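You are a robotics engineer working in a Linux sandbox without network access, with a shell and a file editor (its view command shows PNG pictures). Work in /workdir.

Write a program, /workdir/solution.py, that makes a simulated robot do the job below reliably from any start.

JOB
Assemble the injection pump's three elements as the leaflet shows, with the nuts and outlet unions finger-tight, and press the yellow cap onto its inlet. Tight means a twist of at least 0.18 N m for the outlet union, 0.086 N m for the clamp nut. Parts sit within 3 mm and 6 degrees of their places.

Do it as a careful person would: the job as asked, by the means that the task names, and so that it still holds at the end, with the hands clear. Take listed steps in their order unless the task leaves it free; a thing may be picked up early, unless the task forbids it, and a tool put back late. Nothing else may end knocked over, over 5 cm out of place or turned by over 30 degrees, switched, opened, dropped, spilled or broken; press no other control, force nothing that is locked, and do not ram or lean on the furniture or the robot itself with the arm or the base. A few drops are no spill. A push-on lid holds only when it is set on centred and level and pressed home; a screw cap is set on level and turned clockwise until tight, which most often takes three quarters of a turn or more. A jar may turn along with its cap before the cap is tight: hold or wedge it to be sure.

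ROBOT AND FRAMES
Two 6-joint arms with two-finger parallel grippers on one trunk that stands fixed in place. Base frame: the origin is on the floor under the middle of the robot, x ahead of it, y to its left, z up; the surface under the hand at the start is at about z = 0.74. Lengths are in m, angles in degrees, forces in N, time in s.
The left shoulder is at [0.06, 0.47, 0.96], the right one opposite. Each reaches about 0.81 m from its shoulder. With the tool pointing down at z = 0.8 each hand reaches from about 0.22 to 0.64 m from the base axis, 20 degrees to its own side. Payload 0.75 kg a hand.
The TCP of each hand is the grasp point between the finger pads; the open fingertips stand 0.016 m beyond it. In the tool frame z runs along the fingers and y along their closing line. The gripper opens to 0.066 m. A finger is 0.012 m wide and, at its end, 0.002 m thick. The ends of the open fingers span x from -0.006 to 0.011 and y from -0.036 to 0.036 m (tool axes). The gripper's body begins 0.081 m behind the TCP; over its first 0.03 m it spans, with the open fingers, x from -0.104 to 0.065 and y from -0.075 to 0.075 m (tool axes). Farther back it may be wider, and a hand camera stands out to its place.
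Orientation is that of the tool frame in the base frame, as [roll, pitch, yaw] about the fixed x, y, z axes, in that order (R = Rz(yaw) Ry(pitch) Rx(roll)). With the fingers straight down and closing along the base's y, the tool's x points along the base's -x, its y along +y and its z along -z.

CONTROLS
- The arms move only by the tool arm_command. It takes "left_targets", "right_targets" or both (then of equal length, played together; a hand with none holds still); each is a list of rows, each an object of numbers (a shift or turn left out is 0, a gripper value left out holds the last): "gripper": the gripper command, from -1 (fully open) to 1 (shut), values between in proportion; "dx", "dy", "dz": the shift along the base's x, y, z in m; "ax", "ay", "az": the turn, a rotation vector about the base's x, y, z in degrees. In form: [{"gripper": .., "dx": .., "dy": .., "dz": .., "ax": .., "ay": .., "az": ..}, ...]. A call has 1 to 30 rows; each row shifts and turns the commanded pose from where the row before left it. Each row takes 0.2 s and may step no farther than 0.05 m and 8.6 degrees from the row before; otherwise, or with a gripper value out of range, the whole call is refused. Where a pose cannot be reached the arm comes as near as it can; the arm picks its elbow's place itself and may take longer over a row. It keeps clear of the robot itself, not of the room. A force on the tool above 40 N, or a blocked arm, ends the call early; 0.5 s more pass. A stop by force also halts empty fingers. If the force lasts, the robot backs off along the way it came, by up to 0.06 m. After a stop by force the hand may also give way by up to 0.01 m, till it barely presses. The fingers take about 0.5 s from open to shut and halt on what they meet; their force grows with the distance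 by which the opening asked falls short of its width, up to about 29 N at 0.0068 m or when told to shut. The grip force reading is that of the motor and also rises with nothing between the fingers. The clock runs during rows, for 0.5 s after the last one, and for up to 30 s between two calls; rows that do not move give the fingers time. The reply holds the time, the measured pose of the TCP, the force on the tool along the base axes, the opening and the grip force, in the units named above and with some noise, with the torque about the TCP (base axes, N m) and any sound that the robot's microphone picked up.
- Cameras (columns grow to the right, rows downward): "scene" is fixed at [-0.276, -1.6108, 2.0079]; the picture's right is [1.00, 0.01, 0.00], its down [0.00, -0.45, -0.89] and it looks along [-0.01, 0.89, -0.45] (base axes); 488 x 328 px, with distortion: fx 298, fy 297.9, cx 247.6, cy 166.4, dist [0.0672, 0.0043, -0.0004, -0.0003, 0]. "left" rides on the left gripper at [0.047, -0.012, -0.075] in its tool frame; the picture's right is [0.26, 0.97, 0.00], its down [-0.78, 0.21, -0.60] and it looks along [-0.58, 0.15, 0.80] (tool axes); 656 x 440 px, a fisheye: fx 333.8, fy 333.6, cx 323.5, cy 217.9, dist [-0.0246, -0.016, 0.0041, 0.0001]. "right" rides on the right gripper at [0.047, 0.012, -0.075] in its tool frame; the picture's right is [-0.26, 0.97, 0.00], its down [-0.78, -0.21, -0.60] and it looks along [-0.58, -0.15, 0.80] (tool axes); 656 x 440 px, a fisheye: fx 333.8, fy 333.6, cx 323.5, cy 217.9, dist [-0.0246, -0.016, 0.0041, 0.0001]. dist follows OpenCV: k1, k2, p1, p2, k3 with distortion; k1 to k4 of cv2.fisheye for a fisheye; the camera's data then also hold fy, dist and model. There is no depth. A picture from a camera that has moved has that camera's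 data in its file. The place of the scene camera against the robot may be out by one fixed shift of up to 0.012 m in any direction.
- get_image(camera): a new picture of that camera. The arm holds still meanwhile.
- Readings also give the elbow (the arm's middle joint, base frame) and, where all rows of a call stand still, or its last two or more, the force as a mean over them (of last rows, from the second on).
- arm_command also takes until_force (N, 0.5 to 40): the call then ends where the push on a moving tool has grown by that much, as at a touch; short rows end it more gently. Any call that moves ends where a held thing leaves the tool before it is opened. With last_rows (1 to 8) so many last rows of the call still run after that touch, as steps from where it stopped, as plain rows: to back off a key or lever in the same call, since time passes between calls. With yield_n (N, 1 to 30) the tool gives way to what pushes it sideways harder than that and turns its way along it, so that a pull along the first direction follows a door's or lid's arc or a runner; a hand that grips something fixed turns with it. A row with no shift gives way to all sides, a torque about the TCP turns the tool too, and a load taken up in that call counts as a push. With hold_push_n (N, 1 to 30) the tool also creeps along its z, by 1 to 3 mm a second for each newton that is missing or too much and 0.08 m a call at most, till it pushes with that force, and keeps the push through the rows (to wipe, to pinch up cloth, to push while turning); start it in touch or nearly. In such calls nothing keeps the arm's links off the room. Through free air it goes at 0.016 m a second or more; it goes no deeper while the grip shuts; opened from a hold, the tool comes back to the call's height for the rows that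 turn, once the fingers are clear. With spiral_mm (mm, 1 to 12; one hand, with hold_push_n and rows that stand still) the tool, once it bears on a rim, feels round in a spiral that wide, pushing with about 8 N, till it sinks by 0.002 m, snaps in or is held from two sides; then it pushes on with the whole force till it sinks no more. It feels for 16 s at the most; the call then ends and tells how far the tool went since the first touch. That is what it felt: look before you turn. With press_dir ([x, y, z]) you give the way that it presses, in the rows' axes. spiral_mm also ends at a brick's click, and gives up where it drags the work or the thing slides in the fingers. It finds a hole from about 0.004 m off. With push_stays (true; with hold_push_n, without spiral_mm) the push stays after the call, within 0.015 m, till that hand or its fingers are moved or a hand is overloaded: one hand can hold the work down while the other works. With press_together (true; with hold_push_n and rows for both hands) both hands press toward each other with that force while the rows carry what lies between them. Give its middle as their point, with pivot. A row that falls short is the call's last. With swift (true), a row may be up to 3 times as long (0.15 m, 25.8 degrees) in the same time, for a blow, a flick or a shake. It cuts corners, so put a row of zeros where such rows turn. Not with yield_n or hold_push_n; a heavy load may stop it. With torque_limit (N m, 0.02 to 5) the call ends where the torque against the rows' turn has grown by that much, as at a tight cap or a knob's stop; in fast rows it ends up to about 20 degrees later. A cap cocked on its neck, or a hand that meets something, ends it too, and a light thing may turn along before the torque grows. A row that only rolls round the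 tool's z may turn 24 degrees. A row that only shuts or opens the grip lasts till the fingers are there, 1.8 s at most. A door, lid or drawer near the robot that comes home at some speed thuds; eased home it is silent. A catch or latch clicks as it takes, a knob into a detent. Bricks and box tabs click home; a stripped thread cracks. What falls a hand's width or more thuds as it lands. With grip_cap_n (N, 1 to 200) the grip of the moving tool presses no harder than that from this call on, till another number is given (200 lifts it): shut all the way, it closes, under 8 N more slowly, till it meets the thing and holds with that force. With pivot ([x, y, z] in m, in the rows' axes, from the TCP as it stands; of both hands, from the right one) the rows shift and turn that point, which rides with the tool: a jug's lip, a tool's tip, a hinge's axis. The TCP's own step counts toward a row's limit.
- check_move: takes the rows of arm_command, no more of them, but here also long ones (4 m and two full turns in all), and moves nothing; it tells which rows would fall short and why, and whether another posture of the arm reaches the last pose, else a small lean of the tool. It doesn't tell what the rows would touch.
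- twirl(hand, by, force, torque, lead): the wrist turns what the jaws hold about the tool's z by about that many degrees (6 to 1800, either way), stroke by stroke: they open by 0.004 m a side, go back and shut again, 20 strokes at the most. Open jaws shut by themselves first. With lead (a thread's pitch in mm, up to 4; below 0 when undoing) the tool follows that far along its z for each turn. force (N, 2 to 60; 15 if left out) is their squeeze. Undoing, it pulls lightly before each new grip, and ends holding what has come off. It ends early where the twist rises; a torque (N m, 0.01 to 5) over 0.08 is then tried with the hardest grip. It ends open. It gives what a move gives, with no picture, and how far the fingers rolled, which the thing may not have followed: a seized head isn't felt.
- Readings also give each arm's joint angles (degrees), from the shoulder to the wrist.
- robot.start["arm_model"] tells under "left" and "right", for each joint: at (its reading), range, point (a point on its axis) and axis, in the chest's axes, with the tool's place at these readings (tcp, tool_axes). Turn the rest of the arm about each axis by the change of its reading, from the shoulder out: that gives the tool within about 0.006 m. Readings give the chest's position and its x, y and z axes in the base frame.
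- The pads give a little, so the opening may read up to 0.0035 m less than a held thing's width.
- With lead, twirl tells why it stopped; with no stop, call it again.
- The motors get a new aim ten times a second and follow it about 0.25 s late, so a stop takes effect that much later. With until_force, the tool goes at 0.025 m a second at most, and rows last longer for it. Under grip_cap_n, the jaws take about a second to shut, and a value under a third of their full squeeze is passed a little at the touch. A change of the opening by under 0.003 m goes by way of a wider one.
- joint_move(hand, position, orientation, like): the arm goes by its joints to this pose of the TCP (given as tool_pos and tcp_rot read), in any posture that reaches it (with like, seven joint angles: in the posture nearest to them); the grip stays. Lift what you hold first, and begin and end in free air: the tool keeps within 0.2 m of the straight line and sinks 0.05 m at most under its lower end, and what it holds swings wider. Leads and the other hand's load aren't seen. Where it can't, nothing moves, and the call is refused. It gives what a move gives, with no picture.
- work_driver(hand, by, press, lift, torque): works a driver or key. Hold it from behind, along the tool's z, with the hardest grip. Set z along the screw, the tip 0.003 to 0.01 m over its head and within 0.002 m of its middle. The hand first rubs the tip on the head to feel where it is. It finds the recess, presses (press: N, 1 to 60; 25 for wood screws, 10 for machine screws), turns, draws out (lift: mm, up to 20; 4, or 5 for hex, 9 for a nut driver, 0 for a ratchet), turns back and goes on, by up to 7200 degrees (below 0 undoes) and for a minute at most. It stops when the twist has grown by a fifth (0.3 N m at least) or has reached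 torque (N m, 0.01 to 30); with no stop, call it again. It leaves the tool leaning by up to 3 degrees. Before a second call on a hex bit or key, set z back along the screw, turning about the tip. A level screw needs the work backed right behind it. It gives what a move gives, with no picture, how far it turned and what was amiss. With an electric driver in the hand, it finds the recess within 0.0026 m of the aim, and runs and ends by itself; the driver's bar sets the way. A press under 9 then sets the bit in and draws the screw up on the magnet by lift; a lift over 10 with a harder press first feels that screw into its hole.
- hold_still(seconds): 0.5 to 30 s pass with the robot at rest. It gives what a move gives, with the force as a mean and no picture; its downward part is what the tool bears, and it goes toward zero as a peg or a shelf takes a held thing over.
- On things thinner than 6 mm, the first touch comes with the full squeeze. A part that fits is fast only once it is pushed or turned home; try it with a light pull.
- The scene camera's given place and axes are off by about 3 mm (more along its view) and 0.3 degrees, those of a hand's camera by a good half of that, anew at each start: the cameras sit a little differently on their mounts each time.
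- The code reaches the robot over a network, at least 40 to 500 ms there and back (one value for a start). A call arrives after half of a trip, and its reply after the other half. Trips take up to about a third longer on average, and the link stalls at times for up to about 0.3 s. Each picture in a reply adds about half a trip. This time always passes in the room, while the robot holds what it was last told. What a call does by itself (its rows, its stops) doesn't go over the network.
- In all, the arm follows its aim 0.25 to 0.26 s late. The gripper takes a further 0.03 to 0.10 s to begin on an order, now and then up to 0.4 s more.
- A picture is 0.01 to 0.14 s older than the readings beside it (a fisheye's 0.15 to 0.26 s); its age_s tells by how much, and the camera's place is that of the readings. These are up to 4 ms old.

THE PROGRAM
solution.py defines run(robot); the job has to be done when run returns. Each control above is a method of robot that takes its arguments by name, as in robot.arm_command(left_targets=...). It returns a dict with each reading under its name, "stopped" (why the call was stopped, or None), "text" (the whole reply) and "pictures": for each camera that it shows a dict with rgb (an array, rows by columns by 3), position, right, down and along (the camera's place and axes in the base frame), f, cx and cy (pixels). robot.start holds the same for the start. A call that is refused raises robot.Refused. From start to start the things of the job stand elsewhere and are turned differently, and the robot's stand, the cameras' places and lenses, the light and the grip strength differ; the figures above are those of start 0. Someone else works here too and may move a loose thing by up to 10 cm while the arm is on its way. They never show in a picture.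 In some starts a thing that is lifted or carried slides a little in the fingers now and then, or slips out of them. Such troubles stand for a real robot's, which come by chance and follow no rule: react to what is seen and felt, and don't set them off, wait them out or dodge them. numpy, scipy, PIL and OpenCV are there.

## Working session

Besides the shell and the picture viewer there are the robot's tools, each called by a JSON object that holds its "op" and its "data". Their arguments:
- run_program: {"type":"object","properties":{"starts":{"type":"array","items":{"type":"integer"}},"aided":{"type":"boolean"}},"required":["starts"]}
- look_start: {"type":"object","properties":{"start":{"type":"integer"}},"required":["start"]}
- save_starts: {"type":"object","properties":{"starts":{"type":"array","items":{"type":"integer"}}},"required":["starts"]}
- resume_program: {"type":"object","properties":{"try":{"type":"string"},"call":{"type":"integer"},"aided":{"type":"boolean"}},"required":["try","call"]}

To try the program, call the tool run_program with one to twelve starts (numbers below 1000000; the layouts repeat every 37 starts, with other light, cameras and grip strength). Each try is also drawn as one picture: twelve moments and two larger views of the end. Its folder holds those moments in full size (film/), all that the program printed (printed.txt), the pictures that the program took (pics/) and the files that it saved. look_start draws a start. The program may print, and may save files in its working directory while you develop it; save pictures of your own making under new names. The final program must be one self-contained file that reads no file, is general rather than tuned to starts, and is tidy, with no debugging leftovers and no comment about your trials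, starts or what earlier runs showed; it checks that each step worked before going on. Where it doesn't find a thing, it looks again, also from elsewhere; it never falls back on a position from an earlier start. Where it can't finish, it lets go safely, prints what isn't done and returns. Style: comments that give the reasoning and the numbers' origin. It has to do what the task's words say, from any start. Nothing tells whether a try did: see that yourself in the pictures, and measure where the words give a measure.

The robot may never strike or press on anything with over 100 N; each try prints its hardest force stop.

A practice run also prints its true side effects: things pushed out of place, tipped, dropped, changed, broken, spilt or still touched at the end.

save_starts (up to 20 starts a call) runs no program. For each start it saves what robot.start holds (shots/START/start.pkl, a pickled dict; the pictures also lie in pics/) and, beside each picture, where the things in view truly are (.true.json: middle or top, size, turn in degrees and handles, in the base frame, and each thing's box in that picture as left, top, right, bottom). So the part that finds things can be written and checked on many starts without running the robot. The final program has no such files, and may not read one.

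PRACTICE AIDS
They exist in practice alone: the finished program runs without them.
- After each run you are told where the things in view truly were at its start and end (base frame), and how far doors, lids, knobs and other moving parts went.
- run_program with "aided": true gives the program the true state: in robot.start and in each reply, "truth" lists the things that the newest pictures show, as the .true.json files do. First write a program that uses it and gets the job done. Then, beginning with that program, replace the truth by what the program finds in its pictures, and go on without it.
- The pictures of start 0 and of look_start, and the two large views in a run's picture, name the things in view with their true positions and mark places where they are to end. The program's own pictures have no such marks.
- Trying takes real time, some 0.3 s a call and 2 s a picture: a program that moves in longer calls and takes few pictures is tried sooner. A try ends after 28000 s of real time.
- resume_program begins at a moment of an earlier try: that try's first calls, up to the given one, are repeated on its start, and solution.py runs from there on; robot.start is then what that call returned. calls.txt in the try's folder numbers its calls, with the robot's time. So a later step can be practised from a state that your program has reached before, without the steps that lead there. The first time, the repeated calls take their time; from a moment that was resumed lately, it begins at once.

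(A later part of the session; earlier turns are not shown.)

{"op": "run_program", "data": {"starts": [51,52,15,48,54,4,5,7,16], "aided": true}}

```text
start 51: the program ran to its end; ended at 358 s after 220 calls; force stops 0; side effects: none; picture: runs/044_start51/film.png
truly, at the start (base frame, m): flanged barrel middle [0.65, 0.363, 0.776], turned -90.0 degrees; valve seat middle [0.455, 0.325, 0.751], turned -52.0 degrees; delivery valve middle [0.495, 0.353, 0.759], turned -90.0 degrees; delivery spring middle [0.497, -0.22, 0.755], turned -78.0 degrees; flanged barrel middle [0.65, 0.305, 0.776], turned -90.0 degrees; valve seat middle [0.534, 0.317, 0.751], turned -63.0 degrees; delivery valve middle [0.495, 0.295, 0.759], turned -90.0 degrees; delivery spring middle [0.489, -0.261, 0.755], turned -89.0 degrees; flanged barrel middle [0.65, 0.247, 0.776], turned -90.0 degrees; delivery valve middle [0.495, 0.237, 0.759], turned -90.0 degrees; clamp plate middle [0.65, -0.28, 0.759], turned -90.0 degrees; outlet union middle [0.553, -0.201, 0.769], turned -85.0 degrees; outlet union middle [0.564, -0.276, 0.769], turned -103.0 degrees; outlet union middle [0.578, -0.331, 0.769], turned -95.0 degrees; clamp nut middle [0.442, -0.301, 0.746], turned -58.0 degrees; dust cap middle [0.565, 0.461, 0.748], turned -116.0 degrees
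truly, at the end (base frame, m): flanged barrel middle [0.375, 0.017, 0.77], turned -90.0 degrees; delivery spring middle [0.497, -0.22, 0.755], turned -78.0 degrees; flanged barrel middle [0.565, -0.02, 0.858], turned -91.0 degrees; delivery spring middle [0.489, -0.261, 0.755], turned -89.0 degrees; delivery spring middle [0.491, -0.318, 0.755], turned -89.0 degrees; clamp plate middle [0.65, -0.28, 0.759], turned -90.0 degrees; outlet union middle [0.553, -0.201, 0.769], turned -85.0 degrees; outlet union middle [0.564, -0.276, 0.769], turned -103.0 degrees; outlet union middle [0.578, -0.331, 0.769], turned -95.0 degrees; clamp nut middle [0.538, -0.435, 0.746], turned -96.0 degrees; clamp nut middle [0.442, -0.301, 0.746], turned -58.0 degrees
built 1
wall 368 (robot 294) cpu 52 calls 220 pics 59 MB 389

start 52: the program ran to its end; ended at 295 s after 155 calls; force stops 0; side effects: none; picture: runs/044_start52/film.png
truly, at the start (base frame, m): flanged barrel middle [0.65, 0.363, 0.776], turned -90.0 degrees; valve seat middle [0.59, 0.364, 0.751], turned -93.0 degrees; delivery valve middle [0.495, 0.353, 0.759], turned -90.0 degrees; delivery spring middle [0.495, -0.192, 0.755], turned -90.0 degrees; flanged barrel middle [0.65, 0.305, 0.776], turned -90.0 degrees; valve seat middle [0.45, 0.284, 0.751], turned -90.0 degrees; delivery valve middle [0.495, 0.295, 0.759], turned -90.0 degrees; delivery spring middle [0.489, -0.223, 0.755], turned -94.0 degrees; flanged barrel middle [0.65, 0.247, 0.776], turned -90.0 degrees; delivery valve middle [0.495, 0.237, 0.759], turned -90.0 degrees; delivery spring middle [0.487, -0.316, 0.755], turned -94.0 degrees; clamp plate middle [0.65, -0.28, 0.759], turned -90.0 degrees; outlet union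 middle [0.568, -0.188, 0.769], turned -85.0 degrees; outlet union middle [0.597, -0.277, 0.769], turned -83.0 degrees; outlet union middle [0.538, -0.342, 0.769], turned -92.0 degrees; clamp nut middle [0.414, -0.365, 0.746], turned -67.0 degrees
truly, at the end (base frame, m): flanged barrel middle [0.565, -0.02, 0.858], turned -90.0 degrees; delivery spring middle [0.495, -0.192, 0.755], turned -90.0 degrees; flanged barrel middle [0.376, 0.024, 0.77], turned -90.0 degrees; delivery spring middle [0.489, -0.223, 0.755], turned -94.0 degrees; delivery valve middle [0.495, 0.237, 0.759], turned -90.0 degrees; delivery spring middle [0.487, -0.316, 0.755], turned -94.0 degrees; clamp plate middle [0.65, -0.28, 0.759], turned -90.0 degrees; outlet union middle [0.568, -0.188, 0.769], turned -85.0 degrees; outlet union middle [0.597, -0.277, 0.769], turned -83.0 degrees; outlet union middle [0.538, -0.342, 0.769], turned -92.0 degrees; clamp nut middle [0.414, -0.365, 0.746], turned -67.0 degrees; clamp nut middle [0.597, -0.369, 0.746], turned -127.0 degrees
barrel at y = -50 mm: the barrel slipped out
built 1
wall 361 (robot 259) cpu 67 calls 155 pics 36 MB 283

start 15: the program ran to its end; ended at 258 s after 140 calls; force stops 0; side effects: none; picture: runs/044_start15/film.png
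truly, at the start (base frame, m): flanged barrel middle [0.65, 0.363, 0.776], turned -90.0 degrees; valve seat middle [0.59, 0.364, 0.751], turned -93.0 degrees; delivery spring middle [0.495, -0.192, 0.755], turned -90.0 degrees; flanged barrel middle [0.65, 0.305, 0.776], turned -90.0 degrees; valve seat middle [0.45, 0.284, 0.751], turned -90.0 degrees; delivery valve middle [0.495, 0.295, 0.759], turned -90.0 degrees; delivery spring middle [0.489, -0.223, 0.755], turned -94.0 degrees; flanged barrel middle [0.65, 0.247, 0.776], turned -90.0 degrees; delivery valve middle [0.495, 0.237, 0.759], turned -90.0 degrees; delivery spring middle [0.487, -0.316, 0.755], turned -94.0 degrees; clamp plate middle [0.65, -0.28, 0.759], turned -90.0 degrees; outlet union middle [0.568, -0.188, 0.769], turned -85.0 degrees; outlet union middle [0.597, -0.277, 0.769], turned -83.0 degrees; outlet union middle [0.538, -0.342, 0.769], turned -92.0 degrees; clamp nut middle [0.414, -0.365, 0.746], turned -67.0 degrees; dust cap middle [0.434, 0.391, 0.748], turned -123.0 degrees
truly, at the end (base frame, m): flanged barrel middle [0.565, -0.02, 0.858], turned -90.0 degrees; delivery spring middle [0.495, -0.192, 0.755], turned -90.0 degrees; delivery spring middle [0.489, -0.223, 0.755], turned -94.0 degrees; flanged barrel middle [0.375, 0.024, 0.77], turned -90.0 degrees; delivery valve middle [0.495, 0.237, 0.759], turned -90.0 degrees; delivery spring middle [0.487, -0.316, 0.755], turned -94.0 degrees; clamp plate middle [0.65, -0.28, 0.759], turned -90.0 degrees; outlet union middle [0.568, -0.188, 0.769], turned -85.0 degrees; outlet union middle [0.597, -0.277, 0.769], turned -83.0 degrees; outlet union middle [0.538, -0.342, 0.769], turned -92.0 degrees; clamp nut middle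 [0.414, -0.365, 0.746], turned -67.0 degrees; clamp nut middle [0.597, -0.369, 0.746], turned -127.0 degrees
built 1
wall 275 (robot 218) cpu 38 calls 140 pics 35 MB 280

start 48: the program ran to its end; ended at 593 s after 298 calls; force stops 3, the hardest at 50 N; side effects: none; picture: runs/044_start48/film.png
truly, at the start (base frame, m): flanged barrel middle [0.65, 0.363, 0.776], turned -90.0 degrees; valve seat middle [0.446, 0.301, 0.751], turned -65.0 degrees; delivery valve middle [0.495, 0.353, 0.759], turned -90.0 degrees; delivery spring middle [0.494, -0.206, 0.755], turned -88.0 degrees; flanged barrel middle [0.65, 0.305, 0.776], turned -90.0 degrees; valve seat middle [0.445, 0.187, 0.751], turned -110.0 degrees; delivery valve middle [0.495, 0.295, 0.759], turned -90.0 degrees; delivery spring middle [0.488, -0.269, 0.755], turned -97.0 degrees; flanged barrel middle [0.65, 0.247, 0.776], turned -90.0 degrees; valve seat middle [0.519, 0.197, 0.751], turned -83.0 degrees; delivery valve middle [0.495, 0.237, 0.759], turned -90.0 degrees; delivery spring middle [0.486, -0.301, 0.755], turned -90.0 degrees; clamp plate middle [0.65, -0.28, 0.759], turned -90.0 degrees; outlet union middle [0.581, -0.172, 0.769], turned -93.0 degrees; outlet union middle [0.587, -0.275, 0.769], turned -108.0 degrees; outlet union middle [0.586, -0.339, 0.769], turned -102.0 degrees
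truly, at the end (base frame, m): flanged barrel middle [0.65, 0.363, 0.776], turned -90.0 degrees; valve seat middle [0.446, 0.301, 0.751], turned -65.0 degrees; delivery valve middle [0.495, 0.353, 0.759], turned -90.0 degrees; delivery spring middle [0.41, 0.005, 0.746], turned 159.0 degrees; flanged barrel middle [0.65, 0.305, 0.776], turned -90.0 degrees; valve seat middle [0.445, 0.187, 0.751], turned -110.0 degrees; delivery valve middle [0.495, 0.295, 0.759], turned -90.0 degrees; flanged barrel middle [0.565, 0.08, 0.858], turned -90.0 degrees; valve seat middle [0.566, 0.08, 0.885], turned -59.0 degrees; delivery valve middle [0.566, 0.08, 0.896], turned -60.0 degrees; delivery spring middle [0.353, -0.071, 0.749], turned 54.0 degrees; clamp plate middle [0.65, -0.28, 0.759], turned -90.0 degrees; outlet union middle [0.581, -0.172, 0.769], turned -93.0 degrees; outlet union middle [0.587, -0.275, 0.769], turned -108.0 degrees; outlet union middle [0.586, -0.339, 0.769], turned -102.0 degrees; clamp nut middle [0.651, -0.408, 0.746], turned -89.0 degrees
delivery spring at y = 50 mm: stopped in row 8 (right hand): the force on the tool passed its limit at 40 N (the readings are from after the stop); the commanded pose is now the measured one
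delivery spring at y = 50 mm: a pose is out of reach
delivery spring at y = 50 mm: stopped in row 21 (right hand): the force on the tool passed its limit at 50 N (the readings are from after the stop); the commanded pose is now the measured one
delivery spring at y = 50 mm: stopped in row 21 (right hand): the force on the tool passed its limit at 47 N (the readings are from after the stop); the commanded pose is now the measured one
delivery spring at y = 50 mm: a pose is out of reach
delivery spring at y = 50 mm: a pose is out of reach
delivery spring at y = 50 mm: the jaws did not close on the delivery spring as they should
delivery spring at y = 50 mm: a pose is out of reach
delivery spring at y = 50 mm: a move was refused: row 27 steps farther than a row can; nothing moved
delivery spring at y = 50 mm: a pose is out of reach
FAILED delivery spring at y = 50 mm Trouble('the delivery spring at y = 50 mm could not be fitted')
built 3
wall 486 (robot 438) cpu 31 calls 298 pics 61 MB 264

start 54: the program ran to its end; ended at 389 s after 213 calls; force stops 1, the hardest at 44 N; side effects: none; picture: runs/044_start54/film.png
truly, at the start (base frame, m): flanged barrel middle [0.65, 0.363, 0.776], turned -90.0 degrees; valve seat middle [0.57, 0.336, 0.751], turned -103.0 degrees; delivery valve middle [0.495, 0.353, 0.759], turned -90.0 degrees; delivery spring middle [0.497, -0.205, 0.755], turned -86.0 degrees; flanged barrel middle [0.65, 0.305, 0.776], turned -90.0 degrees; valve seat middle [0.506, 0.2, 0.751], turned -115.0 degrees; delivery valve middle [0.495, 0.295, 0.759], turned -90.0 degrees; delivery spring middle [0.495, -0.25, 0.755], turned -90.0 degrees; flanged barrel middle [0.65, 0.247, 0.776], turned -90.0 degrees; valve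 seat middle [0.448, 0.163, 0.751], turned -73.0 degrees; delivery valve middle [0.495, 0.237, 0.759], turned -90.0 degrees; delivery spring middle [0.489, -0.319, 0.755], turned -84.0 degrees; clamp plate middle [0.65, -0.28, 0.759], turned -90.0 degrees; outlet union middle [0.596, -0.181, 0.769], turned -90.0 degrees; outlet union middle [0.453, -0.16, 0.769], turned -64.0 degrees; outlet union middle [0.587, -0.254, 0.769], turned -99.0 degrees
truly, at the end (base frame, m): flanged barrel middle [0.65, 0.363, 0.776], turned -90.0 degrees; valve seat middle [0.565, 0.08, 0.885], turned -162.0 degrees; delivery valve middle [0.495, 0.353, 0.759], turned -90.0 degrees; delivery spring middle [0.497, -0.205, 0.755], turned -86.0 degrees; flanged barrel middle [0.65, 0.305, 0.776], turned -90.0 degrees; valve seat middle [0.506, 0.2, 0.751], turned -115.0 degrees; delivery valve middle [0.495, 0.295, 0.759], turned -90.0 degrees; delivery spring middle [0.566, 0.08, 0.912], turned 16.0 degrees; flanged barrel middle [0.565, 0.08, 0.858], turned -91.0 degrees; valve seat middle [0.448, 0.163, 0.751], turned -73.0 degrees; delivery valve middle [0.565, 0.08, 0.896], turned -142.0 degrees; delivery spring middle [0.489, -0.319, 0.755], turned -84.0 degrees; clamp plate middle [0.65, -0.28, 0.759], turned -90.0 degrees; outlet union middle [0.596, -0.181, 0.769], turned -90.0 degrees; outlet union middle [0.453, -0.16, 0.769], turned -64.0 degrees; outlet union middle [0.587, -0.254, 0.769], turned -99.0 degrees
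delivery spring at y = 50 mm: stopped in row 21 (right hand): the force on the tool passed its limit at 44 N (the readings are from after the stop); the commanded pose is now the measured one
delivery spring at y = 50 mm: a pose is out of reach
built 4
wall 364 (robot 323) cpu 24 calls 213 pics 44 MB 280

start 4: the program ran to its end; ended at 256 s after 138 calls; force stops 0; side effects: none; picture: runs/044_start4/film.png
truly, at the start (base frame, m): flanged barrel middle [0.65, 0.363, 0.776], turned -90.0 degrees; valve seat middle [0.552, 0.343, 0.751], turned -76.0 degrees; delivery valve middle [0.495, 0.353, 0.759], turned -90.0 degrees; delivery spring middle [0.504, -0.183, 0.755], turned -93.0 degrees; flanged barrel middle [0.65, 0.305, 0.776], turned -90.0 degrees; valve seat middle [0.455, 0.253, 0.751], turned -83.0 degrees; delivery valve middle [0.495, 0.295, 0.759], turned -90.0 degrees; delivery spring middle [0.488, -0.221, 0.755], turned -95.0 degrees; flanged barrel middle [0.65, 0.247, 0.776], turned -90.0 degrees; valve seat middle [0.54, 0.225, 0.751], turned -79.0 degrees; delivery valve middle [0.495, 0.237, 0.759], turned -90.0 degrees; delivery spring middle [0.488, -0.258, 0.755], turned -95.0 degrees; clamp plate middle [0.65, -0.28, 0.759], turned -90.0 degrees; outlet union middle [0.585, -0.217, 0.769], turned -91.0 degrees; outlet union middle [0.585, -0.265, 0.769], turned -106.0 degrees; outlet union middle [0.547, -0.33, 0.769], turned -103.0 degrees
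truly, at the end (base frame, m): flanged barrel middle [0.65, 0.363, 0.776], turned -90.0 degrees; valve seat middle [0.552, 0.343, 0.751], turned -76.0 degrees; delivery spring middle [0.504, -0.183, 0.755], turned -93.0 degrees; flanged barrel middle [0.65, 0.305, 0.776], turned -90.0 degrees; valve seat middle [0.455, 0.253, 0.751], turned -83.0 degrees; delivery valve middle [0.495, 0.295, 0.759], turned -90.0 degrees; delivery spring middle [0.488, -0.221, 0.755], turned -95.0 degrees; flanged barrel middle [0.65, 0.247, 0.776], turned -90.0 degrees; valve seat middle [0.54, 0.225, 0.751], turned -79.0 degrees; delivery valve middle [0.495, 0.237, 0.759], turned -90.0 degrees; delivery spring middle [0.488, -0.258, 0.755], turned -95.0 degrees; clamp plate middle [0.565, 0.03, 0.873], turned -90.0 degrees; outlet union middle [0.585, -0.217, 0.769], turned -91.0 degrees; outlet union middle [0.585, -0.265, 0.769], turned -106.0 degrees; outlet union middle [0.547, -0.33, 0.769], turned -103.0 degrees; clamp nut middle [0.456, -0.427, 0.746], turned -64.0 degrees
clamp plate: practice drop
built 1
wall 253 (robot 204) cpu 28 calls 138 pics 34 MB 264

start 5: the program ran to its end; ended at 272 s after 150 calls; force stops 0; side effects: none; picture: runs/044_start5/film.png
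truly, at the start (base frame, m): flanged barrel middle [0.65, 0.363, 0.776], turned -90.0 degrees; valve seat middle [0.457, 0.366, 0.751], turned -77.0 degrees; delivery valve middle [0.495, 0.353, 0.759], turned -90.0 degrees; delivery spring middle [0.487, -0.209, 0.755], turned -96.0 degrees; flanged barrel middle [0.65, 0.305, 0.776], turned -90.0 degrees; valve seat middle [0.574, 0.318, 0.751], turned -70.0 degrees; delivery valve middle [0.495, 0.295, 0.759], turned -90.0 degrees; delivery spring middle [0.497, -0.259, 0.755], turned -79.0 degrees; flanged barrel middle [0.65, 0.247, 0.776], turned -90.0 degrees; valve seat middle [0.555, 0.261, 0.751], turned -52.0 degrees; delivery valve middle [0.495, 0.237, 0.759], turned -90.0 degrees; delivery spring middle [0.503, -0.298, 0.755], turned -85.0 degrees; clamp plate middle [0.65, -0.28, 0.759], turned -90.0 degrees; outlet union middle [0.449, -0.099, 0.769], turned -94.0 degrees; outlet union middle [0.554, -0.223, 0.769], turned -122.0 degrees; outlet union middle [0.579, -0.319, 0.769], turned -94.0 degrees
truly, at the end (base frame, m): flanged barrel middle [0.65, 0.363, 0.776], turned -90.0 degrees; delivery spring middle [0.487, -0.209, 0.755], turned -96.0 degrees; flanged barrel middle [0.65, 0.305, 0.776], turned -90.0 degrees; valve seat middle [0.574, 0.318, 0.751], turned -70.0 degrees; delivery valve middle [0.495, 0.295, 0.759], turned -90.0 degrees; delivery spring middle [0.497, -0.259, 0.755], turned -79.0 degrees; flanged barrel middle [0.65, 0.247, 0.776], turned -90.0 degrees; valve seat middle [0.555, 0.261, 0.751], turned -52.0 degrees; delivery valve middle [0.495, 0.237, 0.759], turned -90.0 degrees; delivery spring middle [0.503, -0.298, 0.755], turned -85.0 degrees; clamp plate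 middle [0.566, 0.03, 0.873], turned -90.0 degrees; outlet union middle [0.449, -0.099, 0.769], turned -94.0 degrees; outlet union middle [0.554, -0.223, 0.769], turned -122.0 degrees; outlet union middle [0.378, 0.024, 0.769], turned -60.0 degrees; clamp nut middle [0.435, -0.388, 0.746], turned -69.0 degrees; clamp nut middle [0.6, -0.435, 0.746], turned -101.0 degrees
clamp plate: practice drop
built 1
wall 298 (robot 222) cpu 38 calls 150 pics 37 MB 265

start 7: the program ran to its end; ended at 306 s after 175 calls; force stops 0; side effects: none; picture: runs/044_start7/film.png
truly, at the start (base frame, m): flanged barrel middle [0.65, 0.363, 0.776], turned -90.0 degrees; valve seat middle [0.54, 0.36, 0.751], turned -60.0 degrees; delivery valve middle [0.495, 0.353, 0.759], turned -90.0 degrees; delivery spring middle [0.496, -0.192, 0.755], turned -94.0 degrees; flanged barrel middle [0.65, 0.305, 0.776], turned -90.0 degrees; valve seat middle [0.555, 0.288, 0.751], turned -107.0 degrees; delivery valve middle [0.495, 0.295, 0.759], turned -90.0 degrees; delivery spring middle [0.495, -0.265, 0.755], turned -85.0 degrees; flanged barrel middle [0.65, 0.247, 0.776], turned -90.0 degrees; valve seat middle [0.594, 0.235, 0.751], turned -93.0 degrees; delivery valve middle [0.495, 0.237, 0.759], turned -90.0 degrees; delivery spring middle [0.491, -0.32, 0.755], turned -89.0 degrees; clamp plate middle [0.65, -0.28, 0.759], turned -90.0 degrees; outlet union middle [0.444, -0.164, 0.769], turned -96.0 degrees; outlet union middle [0.596, -0.232, 0.769], turned -93.0 degrees; outlet union middle [0.575, -0.298, 0.769], turned -71.0 degrees
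truly, at the end (base frame, m): flanged barrel middle [0.65, 0.363, 0.776], turned -90.0 degrees; valve seat middle [0.54, 0.36, 0.751], turned -60.0 degrees; delivery spring middle [0.496, -0.192, 0.755], turned -94.0 degrees; flanged barrel middle [0.65, 0.305, 0.776], turned -90.0 degrees; valve seat middle [0.555, 0.288, 0.751], turned -107.0 degrees; delivery valve middle [0.495, 0.295, 0.759], turned -90.0 degrees; delivery spring middle [0.495, -0.265, 0.755], turned -85.0 degrees; flanged barrel middle [0.65, 0.247, 0.776], turned -90.0 degrees; valve seat middle [0.594, 0.235, 0.751], turned -93.0 degrees; delivery valve middle [0.495, 0.237, 0.759], turned -90.0 degrees; delivery spring middle [0.491, -0.32, 0.755], turned -89.0 degrees; clamp plate middle [0.564, 0.03, 0.873], turned -90.0 degrees; outlet union middle [0.444, -0.164, 0.769], turned -96.0 degrees; outlet union middle [0.596, -0.232, 0.769], turned -93.0 degrees; outlet union middle [0.575, -0.298, 0.769], turned -71.0 degrees; clamp nut middle [0.415, -0.326, 0.746], turned -119.0 degrees
clamp plate: practice drop
clamp plate: the jaws did not close on the clamp plate as they should
built 1
wall 346 (robot 264) cpu 50 calls 175 pics 42 MB 280

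start 16: the program ran to its end; ended at 251 s after 132 calls; force stops 0; side effects: none; picture: runs/044_start16/film.png
truly, at the start (base frame, m): flanged barrel middle [0.65, 0.363, 0.776], turned -90.0 degrees; valve seat middle [0.585, 0.347, 0.751], turned -86.0 degrees; delivery valve middle [0.495, 0.353, 0.759], turned -90.0 degrees; delivery spring middle [0.501, -0.183, 0.755], turned -94.0 degrees; flanged barrel middle [0.65, 0.305, 0.776], turned -90.0 degrees; valve seat middle [0.539, 0.325, 0.751], turned -88.0 degrees; delivery valve middle [0.495, 0.295, 0.759], turned -90.0 degrees; flanged barrel middle [0.65, 0.247, 0.776], turned -90.0 degrees; valve seat middle [0.442, 0.121, 0.751], turned -93.0 degrees; delivery valve middle [0.495, 0.237, 0.759], turned -90.0 degrees; delivery spring middle [0.493, -0.286, 0.755], turned -103.0 degrees; clamp plate middle [0.65, -0.28, 0.759], turned -90.0 degrees; outlet union middle [0.599, -0.198, 0.769], turned -89.0 degrees; outlet union middle [0.552, -0.212, 0.769], turned -94.0 degrees; outlet union middle [0.442, -0.259, 0.769], turned -112.0 degrees; clamp nut middle [0.383, -0.397, 0.746], turned -81.0 degrees
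truly, at the end (base frame, m): flanged barrel middle [0.65, 0.363, 0.776], turned -90.0 degrees; valve seat middle [0.585, 0.347, 0.751], turned -86.0 degrees; delivery spring middle [0.501, -0.183, 0.755], turned -94.0 degrees; flanged barrel middle [0.65, 0.305, 0.776], turned -90.0 degrees; valve seat middle [0.539, 0.325, 0.751], turned -88.0 degrees; delivery valve middle [0.495, 0.295, 0.759], turned -90.0 degrees; delivery spring middle [0.504, -0.254, 0.755], turned -89.0 degrees; flanged barrel middle [0.65, 0.247, 0.776], turned -90.0 degrees; valve seat middle [0.442, 0.121, 0.751], turned -93.0 degrees; delivery valve middle [0.495, 0.237, 0.759], turned -90.0 degrees; delivery spring middle [0.493, -0.286, 0.755], turned -103.0 degrees; clamp plate middle [0.565, 0.029, 0.873], turned -90.0 degrees; outlet union middle [0.599, -0.198, 0.769], turned -89.0 degrees; outlet union middle [0.552, -0.212, 0.769], turned -94.0 degrees; outlet union middle [0.442, -0.259, 0.769], turned -112.0 degrees; clamp nut middle [0.383, -0.397, 0.746], turned -81.0 degrees
clamp plate: practice drop
built 1
wall 259 (robot 195) cpu 29 calls 132 pics 34 MB 280
```

```bash
cd /workdir && ls && wc -l src/* && cat solution.py && ls runs | tail -20
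```

```text
__pycache__
build.py
dev
final.py
lib.py
mont.py
old
onefile.py
pics
runs
shots
solution.py
src
start0
tab.py
   176 src/10_kin.py
   160 src/20_shape.py
    82 src/22_view.py
   109 src/24_fit.py
   132 src/26_models.py
   205 src/30_arm.py
    84 src/40_calib.py
   215 src/42_search.py
   236 src/50_bench.py
   177 src/55_plan.py
   252 src/60_handle.py
   243 src/70_job.py
  2071 total
import sys; sys.path[:0]=['/workdir','/workdir/dev']
from harness import *
def run(robot):
    n=int(os.getcwd().split('start')[-1]); Tap.quick=True
    if n in (51,52,14,15): full(robot,only=[0])
    elif n in (48,54): full(robot,only=[2,8,11,12])
    else: full(robot,only=[3],drops={3:{4:0.3,5:0.22,7:0.36,16:0.26}[n]})
043_start44
043_start45
043_start46
043_start47
043_start48
043_start49
043_start50
043_start51
043_start52
043_start53
043_start54
044_start15
044_start16
044_start4
044_start48
044_start5
044_start51
044_start52
044_start54
044_start7
```

```bash
cd /workdir && cat src/42_search.py src/50_bench.py
```

```text
# ---------------------------------------------------------------- finding the parts

WAYS = 8        # edge directions told apart


def edge_maps(view):
    """Per edge direction, how clearly (in per cent) such an edge runs through or next to each pixel."""
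    dx, dy = (cv2.Sobel(view.smooth, -1, *order, scale=1 / 8) for order in ((1, 0), (0, 1)))
    xx, xy, yy = (dx * dx).mean(2), (dx * dy).mean(2), (dy * dy).mean(2)
    maps = []
    for angle in np.arange(WAYS) * np.pi / WAYS:
        across = xx * np.sin(angle) ** 2 - xy * np.sin(2 * angle) + yy * np.cos(angle) ** 2
        maps.append(cv2.GaussianBlur(np.float32((across / (xx + yy + 3.0 ** 2)) ** 3), (0, 0), 0.7))
    # Clutter answers in all directions at once, which must not count.
    return np.int8(np.rint(100 * (np.array(maps) - np.mean(maps, 0))))


def edge_evidence(view, maps, pixels, runs):
    """Summed answer of the edge maps at these edge points, and how many of them are in sight."""
    column, row = np.moveaxis(np.clip(np.rint(pixels).astype(int), 0, np.array(maps.shape[:0:-1]) - 1), -1, 0)
    way = np.rint(np.arctan2(runs[..., 1], runs[..., 0]) * WAYS / np.pi).astype(int) % WAYS
    shown = view.clear[row, column]
    return np.array([(maps[way, row, column] * shown).sum(-1) / 100, shown.sum(-1)]) / pixels.shape[-2]


@functools.lru_cache(None)
def outline(kind, laid_out, slope):
    """Edges of a part taken as round, about its middle, seen from this slope to its end faces."""
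    middle, way = kind.height / 2 * UP, rot_y(-slope)[:, 0]
    points, tangents = visible_edges(kind.sign + kind.holder * laid_out, middle + 0.25 * way, 3 * MM)
    return points - middle, tangents, (points - middle) @ way


def round_evidence(view, maps, kind, laid_out, middles, axis):
    """Evidence for a part with its middle at each of these points and its axis this way."""
    back = view.camera[:3, 3] - middles
    distance, toward = np.linalg.norm(back, axis=1), back - np.outer(back @ axis, axis)
    toward /= np.linalg.norm(toward, axis=1)[:, None] + 1e-9
    anchors = view.project(middles)
    scale = np.stack([view.project(middles + MM * way) - anchors
                      for way in (toward, np.cross(axis, toward), axis)], 1) / MM
    slopes = np.rint(np.arcsin(back @ axis / distance) / (8 * DEG)) * 8 * DEG
    evidence = np.zeros((2, len(middles)))
    for slope in np.unique(slopes):
        chosen = slopes == slope
        points, tangents, nearer = outline(kind, laid_out, slope)
        offsets = points @ scale[chosen] / (1 - nearer / distance[chosen, None])[..., None]
        evidence[:, chosen] = edge_evidence(view, maps, anchors[chosen, None] + offsets, tangents @ scale[chosen])
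    return evidence


class Part:
    def __init__(self, kind, placed):
        self.kind, self.pose = kind, placed

    @property
    def middle(self):
        return apply(self.pose, self.kind.height / 2 * UP)

    @property
    def stands(self):
        return tilt_of(self.pose) < 10 * DEG

    def prior(self):
        """What is known of its pose when it has just been spotted."""
        if self.stands:
            return firm([3 * MM, 3 * MM, 1 * MM], 0.2 * DEG, 6 * DEG)
        return about(firm([3 * MM, 3 * MM, 1.5 * MM], 4 * DEG, 6 * DEG), np.eye(3), self.middle - self.pose[:3, 3])


class Scan:
    """A search of the table in a set of views."""

    CELL = 2.5 * MM

    def __init__(self, views, pump, low=(0.26, -0.58), high=(0.78, 0.58)):
        self.views, self.maps = views, {view: edge_maps(view) for view in views}
        self.busy = {view: cv2.blur(np.uint8(maps.max(0)), (17, 17)) for view, maps in self.maps.items()}
        axes = [np.arange(a, b, self.CELL) for a, b in zip(low, high)]
        self.grid = np.stack(np.meshgrid(*axes, [TABLE], indexing='ij'), -1)[:, :, 0]
        self.others = [(PUMP_BODY, pump)]
        # A part may also have fallen onto the pump's base plate.
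        self.grid[self.under(PUMP_BODY[:1], pump, 0), 2] += PUMP_BODY[0].high - PUMP_BODY[0].low
        self.free = ~self.under(PUMP_BODY[1:], pump)

    def under(self, prisms, placed, margin=5 * MM):
        """The cells that a body stands on or over."""
        cells = np.zeros(self.grid.shape[:2], bool)
        for prism in prisms:
            level = apply(placed, [*prism.at, (prism.low + prism.high) / 2]) * UP
            cells |= prism.distance(apply(inverse(placed), self.grid * (1 - UP) + level)) < margin
        return cells

    def claim(self, part, holder=()):
        """Keep a part's cells out of the further search. Tells whether it was not taken for another one."""
        cell = np.rint((part.middle - self.grid[0, 0])[:2] / self.CELL).astype(int)
        free = self.free[tuple(np.clip(cell, 0, np.array(self.free.shape) - 1))]
        if free:
            self.free &= ~self.under([*part.kind.shape, *holder], part.pose)
        return free

    def sight(self, middles):
        """Per view, the weight of its say on each point, and whether it shows anything but table there."""
        weights, busy = np.zeros((2, len(self.views), len(middles)), np.float32)
        for k, view in enumerate(self.views):
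            eye = view.camera[:3, 3]
            distance = np.linalg.norm(middles - eye, axis=1)
            near = np.flatnonzero(distance < 0.4)
            pixels = view.project(middles[near])
            weights[k, near] = view.shows(pixels) * (0.25 / distance[near]) ** 2
            busy[k, near] = view.sample(self.busy[view], pixels) > 6
            near = np.flatnonzero(busy[k] * weights[k])
            for prisms, placed in self.others:
                weights[k, near] *= ~hidden_by(prisms, placed, middles[near], eye)
        return weights, busy

    def guesses(self, kind, stance, count):
        """The poses in this stance that look most like the part, over all views, each with its score."""
        laid_out, part = stance is kind.stances[0], Part(kind, stance)
        middles = self.grid[self.free] + part.middle * UP
        weights, busy = self.sight(middles)
        likely = np.flatnonzero((weights * busy).sum(0) > 0.5 * weights.sum(0))
        # On its side, turns that move its ends by a cell each.
        yaws = np.arange(0, 2 * np.pi, min(2 * self.CELL / kind.height, 15 * DEG)) if abs(stance[2, 2]) < 0.9 else [0]
        total = np.zeros((len(yaws), 2, len(likely)))
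        for view, weight, shows in zip(self.views, weights[:, likely], busy[:, likely]):
            total[:, 1] += weight * (1 - shows)
            chosen = np.flatnonzero(weight * shows)
            for row, yaw in zip(total, yaws):
                row[:, chosen] += weight[chosen] * round_evidence(view, self.maps[view], kind, laid_out,
                                                                  middles[likely[chosen]], rot_z(yaw) @ stance[:3, 2])
        scores = total[:, 0] / (total[:, 1] + 0.5)
        score, cells = np.zeros(self.free.shape), tuple(np.argwhere(self.free)[likely].T)
        score[cells] = scores.max(0)
        peaks = np.flatnonzero(((score == cv2.dilate(score, np.ones((7, 7)))) & (score > 0.07))[cells])
        peaks = sorted(peaks, key=lambda peak: -scores[:, peak].max())[:count]
        return [(scores[:, peak].max(), pose(middles[likely[peak]], rot_z(yaws[scores[:, peak].argmax()]))
                 @ pose(-part.middle) @ stance) for peak in peaks]

    def best_turn(self, views, kind, shape, placed):
        """The pose turned about the part's own axis so that it suits the edges in the views best."""
        def evidence(turned):
            total = np.zeros(2)
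            for view in views:
                _, pixels, normals = edge_rows(view, shape, turned)
                if len(pixels):
                    total += edge_evidence(view, self.maps[view], pixels, normals[:, ::-1] * [1, -1]) * len(pixels)
            return total[0] / (total[1] + 20)

        turns = np.arange(0, max(kind.period, DEG), max(2.5 * MM / kind.radius, 2 * DEG))
        return max((placed @ spun(angle) for angle in turns), key=evidence)

    def candidates(self, kind, stances, count):
        """What may be parts of a kind in these stances, each with how convincing it is."""
        for stance in stances:
            shape = kind.shape + kind.holder * (stance is kind.stances[0])
            for score, placed in self.guesses(kind, stance, count + 5 * len(stances)):
                part = Part(kind, placed)
                views = nearest(self.views, part.middle)
                if views and colour_suits(views, part):
                    fit = Fit(views, shape, self.best_turn(views[:2], kind, shape, placed), part.prior(),
                              self.others, reaches=(4, 3, 2))
                    if kind is PLATE and stance is not kind.stances[0]:
                        # The hole that was spotted may be any of the three, and one end may lie on something.
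                        fit = best_fit(views, shape, around(fit.pose, 50 * MM * fit.pose[None, :3, 1]),
                                       firm(3 * MM, 4 * DEG), self.others)
                    if fit.sure(0.38, 15):
                        yield fit.match + score, Part(kind, fit.pose), stance is kind.stances[0]


def measure(view, kind, starts, prior, others=()):
    """The fit of a part in a picture from close up, from one of these poses."""
    if kind is not SPRING:
        return best_fit([view], kind.shape, starts, prior, others)
    # Any coil of a spring would pass for its end. So the whole wire is first laid on thin dark lines.
    middle = Part(kind, starts[0]).middle
    back = view.camera[:3, 3] - middle
    size = int(3.5 * MM * view.focal[0] / np.linalg.norm(back)) | 1
    dark = cv2.morphologyEx(np.log(view.smooth.mean(2) + 20), cv2.MORPH_BLACKHAT,
                            cv2.getStructuringElement(cv2.MORPH_ELLIPSE, (size, size)))
    side = unit(np.cross(view.camera[:3, 1], back))
    shifts = np.mgrid[-7:7.1:0.5, -7:7.1:0.5].reshape(2, -1).T * MM @ [side, np.cross(unit(back), side)]
    wires = view.project([apply(starts[0] @ spun(k * 30 * DEG), COILS.corners) for k in range(12)])
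    moves = view.project(middle + shifts) - view.project(middle)
    scores = view.sample(dark / (dark + 0.7), wires + moves[:, None, None]).mean(2)
    shift, k = np.unravel_index(scores.argmax(), scores.shape)
    fit = Fit([view], [COILS], pose(shifts[shift]) @ starts[0] @ spun(k * 30 * DEG), prior, others, reaches=(2, 2, 2))
    fit.match = np.sqrt(2 * scores.max())       # a spring scores 0.15 to 0.55, an empty place 0.12 at most
    return fit


def nearest(views, point):
    """The three views that show a point from closest."""
    return sorted((view for view in views if view.shows(view.project(point[None]))[0]),
                  key=lambda view: np.linalg.norm(view.camera[:3, 3] - point))[:3]


def tint(views, part):
    """Warmth (red against blue) and brightness of a part, as logarithms relative to the table."""
    kind = part.kind
    ring = along_ring((0, 0), 0.33 * kind.width, 0, 1)[0]
    points = apply(part.pose, np.vstack([ring + share * kind.height * UP for share in (0.6, 0.85)]))
    colours = [np.zeros((0, 3))]
    for view in views:
        pixels = view.project(points)
        colours.append(np.log((view.sample(view.smooth, pixels)[view.shows(pixels)] + 8) / (view.table_colour() + 8)))
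    red, green, blue = np.vstack(colours).T
    return (np.percentile(red - blue, 100 if kind is CAP else 50), np.median(green)) if len(red) else (np.nan, np.nan)


def colour_suits(views, part):
    values = tint(views, part)
    return bool(((part.kind.look[:, 0] < values) & (values < part.kind.look[:, 1])).all())


# ---------------------------------------------------------------- the bench: what stands where, and ways between

def room(points, bodies, enough, floor=TABLE):
    """Per set of points (last axes: points, xyz), the distance to the table or the nearest body, up to enough."""
    flat = points.reshape(-1, 3)
    least = np.minimum(points[..., 2] - floor, enough).ravel()
    low, high = flat.min(0), flat.max(0)
    for prisms, placed in bodies:
        axis = placed[:3, 2]
        for prism in prisms:
            if isinstance(prism, Mark):
                continue
            middle = apply(placed, [*prism.at, (prism.low + prism.high) / 2])
            reach = (prism.high - prism.low) / 2 * np.abs(axis) + prism.extent * np.sqrt(1.0001 - axis ** 2) + enough
            if np.all((low - reach < middle) & (middle < high + reach)):
                near = np.flatnonzero(flat[:, 2] < middle[2] + reach[2])
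                near = near[np.all(np.abs(flat[near] - middle) < reach, axis=1)]
                least[near] = np.minimum(least[near], prism.distance(apply(inverse(placed), flat[near])))
    return least.reshape(points.shape[:-1]).min(-1)


def comfortable(q, slack=0):
    """Whether a posture keeps off the joint stops, the straight elbow and the straight wrist."""
    return q is not None and bool(np.all((q + slack > np.radians([-160, -95, 33, -165, 12, -165]))
                                         & (q - slack < np.radians([160, 67, 170, 165, 120, 165]))))


def bulges(arm, midway):
    """Joint angles to add halfway along a swing, from the lowest arc to the highest.

    A held part goes round things on the robot's side rather than over them, so that it would not fall far."""
    inward = -rot_z(bearing(arm.hand, forward(arm.hand, midway)[:3, 3]))[:, 0]
    tuck = np.r_[0, np.linalg.lstsq(jacobian(arm.hand, midway)[:3, 1:3], inward, rcond=None)[0], 0, 0, 0]
    ways = [0] + [way for way in np.array([50, 100, 150]) * MM if arm.held and comfortable(midway + way * tuck)]
    return [way * tuck - rise * DEG * np.eye(6)[1] for rise in (0, 2, 4, 7, 10, 15, 21, 28) for way in ways]


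def facing(target, heading, lean, roll, distance):
    """A tool pose from which the camera sees the target just below the fingertips."""
    axes = leaning(heading, lean) @ rot_z(roll)
    return pose(target - axes @ (distance * rot_y(-18 * DEG)[:, 2] + [0.047, 0, -0.075]), axes)


class Bench:
    """What the robot knows of the table, and moves that keep clear of it all."""

    def __init__(self, robot):
        self.arms = {hand: Arm(robot, hand) for hand in HANDS}
        self.calibration = Calibration(self.arms.values())
        self.loose = []
        self.layout = []                # the parts as they were laid out, which tells where their holders are
        self.first_views = []           # the table as it was before the work
        self.unfound = {}               # what the last hunt left missing
        self.refuted = []               # parts that a search gave, but that a close look did not find
        self.misses = []                # grips that failed: arm and tool pose
        self.built = {}                 # per place on the pump, the part there with its pose in the pump's frame
        self.assembly = PUMP            # the pump with these, as one shape
        self.focus = np.array([0.5, 0, TABLE])      # where the work last was, and a search begins

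    @property
    def pump(self):
        return self.calibration.pump

    def record(self, place, part):
        """Note the part at a place, or None. Only those that fit snugly give edges to go by."""
        self.built = {where: what for where, what in {**self.built, place: part}.items() if what}
        self.assembly = PUMP + [prism.moved(each.pose, plain=each.kind not in (BARREL, SEAT))
                                for each in self.built.values() for prism in each.kind.shape]

    def bodies(self, *but):
        """Shape and pose of all that can be in the way, but for these loose parts."""
        return ([(TRUNK, np.eye(4))] + ([] if self.pump is None else [(self.assembly, self.pump)])
                + [(part.kind.holder, part.pose) for part in self.layout]
                + [(part.kind.shape, part.pose) for part in self.loose if part not in but])

    def room_along(self, arm, tools, opening):
        points = gripper_points(round(opening, 3))
        if arm.held:
            points = np.vstack([points, apply(arm.held.pose, arm.held.kind.points)])
        return room(np.array([apply(tool, points) for tool in tools]), self.bodies(), 30 * MM)

    def use(self, hand):
        """The arm of this hand, once the other one is out of its way."""
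        self.park(self.other(self.arms[hand]))
        return self.arms[hand]

    def other(self, arm):
        return self.arms[HANDS[arm.hand == 'left']]

    def park(self, arm):
        if not arm.parked:
            self.travel(arm, pose(SHOULDER[arm.hand] * [0, 0.9, 0] + [0.28, 0, TABLE + 0.29], leaning(0, 0)))
            arm.parked = True

    def travel(self, arm, tool, opening=None):
        """Swing to a pose by the joints, in as low an arc as clears everything."""
        goal, start, arcs = arm.path_for([tool])[0], arm.q, []
        for bulge in bulges(arm, (start + goal) / 2):
            sweep = np.abs(goal - start).max() + 2 * np.abs(bulge).max()
            share = eased(int(sweep / ((4.5 if arm.held else 6) * DEG)) + 4)[:, None]
            across = share ** 2 * (3 - 2 * share) if bulge.any() else share
            path = start + across * (goal - start) + np.sin(np.pi * share) * bulge
            tools = [arm.tool_at(q, arm.errors) for q in np.vstack([start, path])]
            free = self.room_along(arm, tools, max(arm.width, opening or 0))
            places = np.array([each[:3, 3] for each in tools])
            # 25 mm of room for the arm's lag, except near the ends, where it moves slowly.
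            needed = np.minimum.reduce([free[end] - 2 * MM + 0.2 * np.linalg.norm(places - places[end], axis=1)
                                        for end in (0, -1)])
            arcs.append(((free - np.minimum(needed, 25 * MM)).min(), path))
            if arcs[-1][0] >= 0:
                break
        spare, path = max(arcs, key=lambda arc: arc[0])
        higher = lifted(arm.tool, 50 * MM)
        if spare < 0 and higher[2, 3] < TABLE + 0.2 and comfortable(arm.joints_for(higher)):
            arm.glide(higher)
            return self.travel(arm, tool, opening)
        note('travel short of room', spare / MM) if spare < 0 else None
        note('carried', np.array([apply(arm.tool_at(q, arm.errors), arm.held.pose[:3, 3]) for q in path[np.linspace(0, len(path) - 1, 7).astype(int)]]).T.ravel() / MM) if arm.held else None
        arm.opening, arm.trim = arm.opening if opening is None else opening, np.zeros(6)
        arm.follow(path)

    def survey_poses(self, hand, shifted=False):
        """Views from 0.2 m over the arm's side of the table: high enough for the tallest thing."""
        side = -MIRROR[hand]
        spots = [(0.38, 0.22, 0), (0.38, 0.39, 0), (0.48, 0.39, 5), (0.58, 0.39, 12), (0.58, 0.22, 15), (0.48, 0.21, 5)]
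        if shifted:
            spots = [(0.33, 0.08, 0), (0.33, 0.3, 0), (0.42, 0.49, 0), (0.56, 0.48, 10), (0.62, 0.31, 20), (0.52, 0.3, 5)]
        return [pose([x, side * y, TABLE + 0.21], leaning(0, lean * DEG)) for x, y, lean in spots]

    def pictures(self, arm, tools):
        views = []
        for tool in tools:
            self.travel(arm, tool, FULL_OPENING)
            views.append(arm.look())
        return views

    def sight_pump(self, arm, view):
        """Calibrate on one more picture of the bare pump."""
        view.camera = arm.tool_at(view.q, arm.errors) @ arm.mount
        fit = spot_pump(view, self.pump)
        if fit:
            self.calibration.add(arm, view, fit)
            self.calibration.solve(afresh=True)
        return bool(fit)

    def calibrate(self, hand):
        """Survey one side of the table and calibrate that arm on the pump. Gives the survey's views."""
        arm, side = self.use(hand), -MIRROR[hand]
        views = self.pictures(arm, self.survey_poses(hand))
        if not arm.measure_mount(views):
            views += self.pictures(arm, self.survey_poses(hand, shifted=True))
            arm.measure_mount(views)
        views += self.pictures(arm, [pose([0.38, 0.07 * side, TABLE + 0.23], leaning(0, 0))])
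        for x, y, heading in ((0.47, 0.1, -15), (0.4, 0.05, -30), (0.5, 0.25, -10), (0.45, -0.02, -45)):
            if self.pump is None:
                tool = pose([x, y * side, TABLE + 0.28], leaning(heading * side * DEG, 27 * DEG))
                self.sight_pump(arm, self.pictures(arm, [tool])[0])
        if self.pump is None:
            raise Trouble('the pump was not found')
        # Widely different wrist postures tell the joints' offsets apart.
        middle, missed, seen = self.pump[:3, 3], [], 0
        for swing, lean, roll in ((0, 35, -35), (28, 44, 0), (-18, 46, -10), (-25, 38, 30), (15, 38, 30), (10, 42, -20)):
            tool = facing(middle, bearing(hand, middle) + side * swing * DEG, lean * DEG, side * roll * DEG, 0.215)
            if seen < 4 and comfortable(arm.joints_for(tool)):
                missed += self.pictures(arm, [tool])
                # A picture that gave nothing may do so now that the camera's pose is known better.
                left = [view for view in missed[::-1] if not self.sight_pump(arm, view)]
                seen, missed = seen + len(missed) - len(left), left
        if seen < 3:
            raise Trouble('the %s arm could not be calibrated on the pump' % hand)
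        return views

    def survey(self):
        views = {hand: self.calibrate(hand) for hand in HANDS}
        for hand, arm in self.arms.items():
            for view in views[hand]:
                view.camera = arm.tool_at(view.q, arm.errors) @ arm.mount
        self.search(views['left'] + views['right'], 0)
        self.hunt()
        self.first_views = views['left'] + views['right']

    def missing(self):
        """Per kind, how many parts are unaccounted for."""
        known = [*self.loose, *self.built.values(), *(arm.held for arm in self.arms.values() if arm.held)]
        counts = {kind: kind.count - sum(part.kind is kind for part in known) for kind in KINDS}
        return {kind: count for kind, count in counts.items() if count > 0}

    def doubt(self, part):
        """What speaks against a find: a close look refuted it, or its edges were there from the first."""
        def among(parts):
            return sum(old.kind is part.kind and np.linalg.norm(old.middle - part.middle) < 8 * MM for old in parts)

        views = [] if among(self.layout) else nearest(self.first_views, part.middle)
        before = Fit(views, part.kind.shape, part.pose, part.prior(), [(PUMP_BODY, self.pump)], reaches=(3, 2)).match
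        # Some parts look much the same either way up, and far more often they are upright.
        return 0.15 * among(self.refuted) + max(before - 0.2, 0) + 0.1 * (tilt_of(part.pose) > 135 * DEG)

    def gone(self, part, views):
        """Whether the views show that a part has left its spot. In place it matches by 0.5 or more."""
        near = [view for view in nearest(views, part.middle) if np.linalg.norm(view.camera[:3, 3] - part.middle) < 0.4]
        fit = Fit(near, part.kind.shape, part.pose, part.prior(), self.bodies(part), reaches=(4, 3, 2))
        return fit.count >= 30 and fit.match < 0.4

    def search(self, views, least):
        """Take note of the missing parts that these views show at least so convincingly.

        At first all are as they were laid out; later they may have fallen."""
        scan = Scan(views, self.pump)
        # What falls may knock others aside.
        self.loose = [part for part in self.loose if not self.gone(part, views)]
        for part in self.loose:
            scan.claim(part)
        for kind, count in self.missing().items():
            found = [(rating - self.doubt(part), part, laid_out) for rating, part, laid_out
                     in scan.candidates(kind, kind.stances if self.first_views else kind.stances[:1], count)]
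            for rating, part, laid_out in sorted(found, key=lambda entry: -entry[0]):
                note('  candidate', kind.name, rating, self.doubt(part), part.middle / MM, tilt_of(part.pose) / DEG, Truth(views, kind, part.pose, self)) if least else None
                if rating > least and kind in self.missing() and scan.claim(part, kind.holder * laid_out):
                    note('found', kind.name, rating, part.middle / MM) if least else None
                    self.loose.append(part)
                    self.layout += [Part(kind, part.pose)] * (not self.first_views)

    def hunt(self):
        """Look for what is missing in ever more pictures, beginning where the work last was.

        Until the whole table has been seen, only a clear find counts."""
        posts = [(hand, tool) for hand in HANDS for tool in self.survey_poses(hand) + self.survey_poses(hand, True)]
        posts.sort(key=lambda post: np.linalg.norm(post[1][:2, 3] - self.focus[:2] + [0.04, 0]))
        views = []
        for batch, least in ((posts[:4], 0.6), (posts[4:12], 0.55), (posts[12:], 0.42)):
            if self.missing():
                for hand, tool in sorted(batch, key=lambda post: post[0]):
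                    views += self.pictures(self.use(hand), [tool])
                self.search(views, least)
        self.unfound = self.missing()
```

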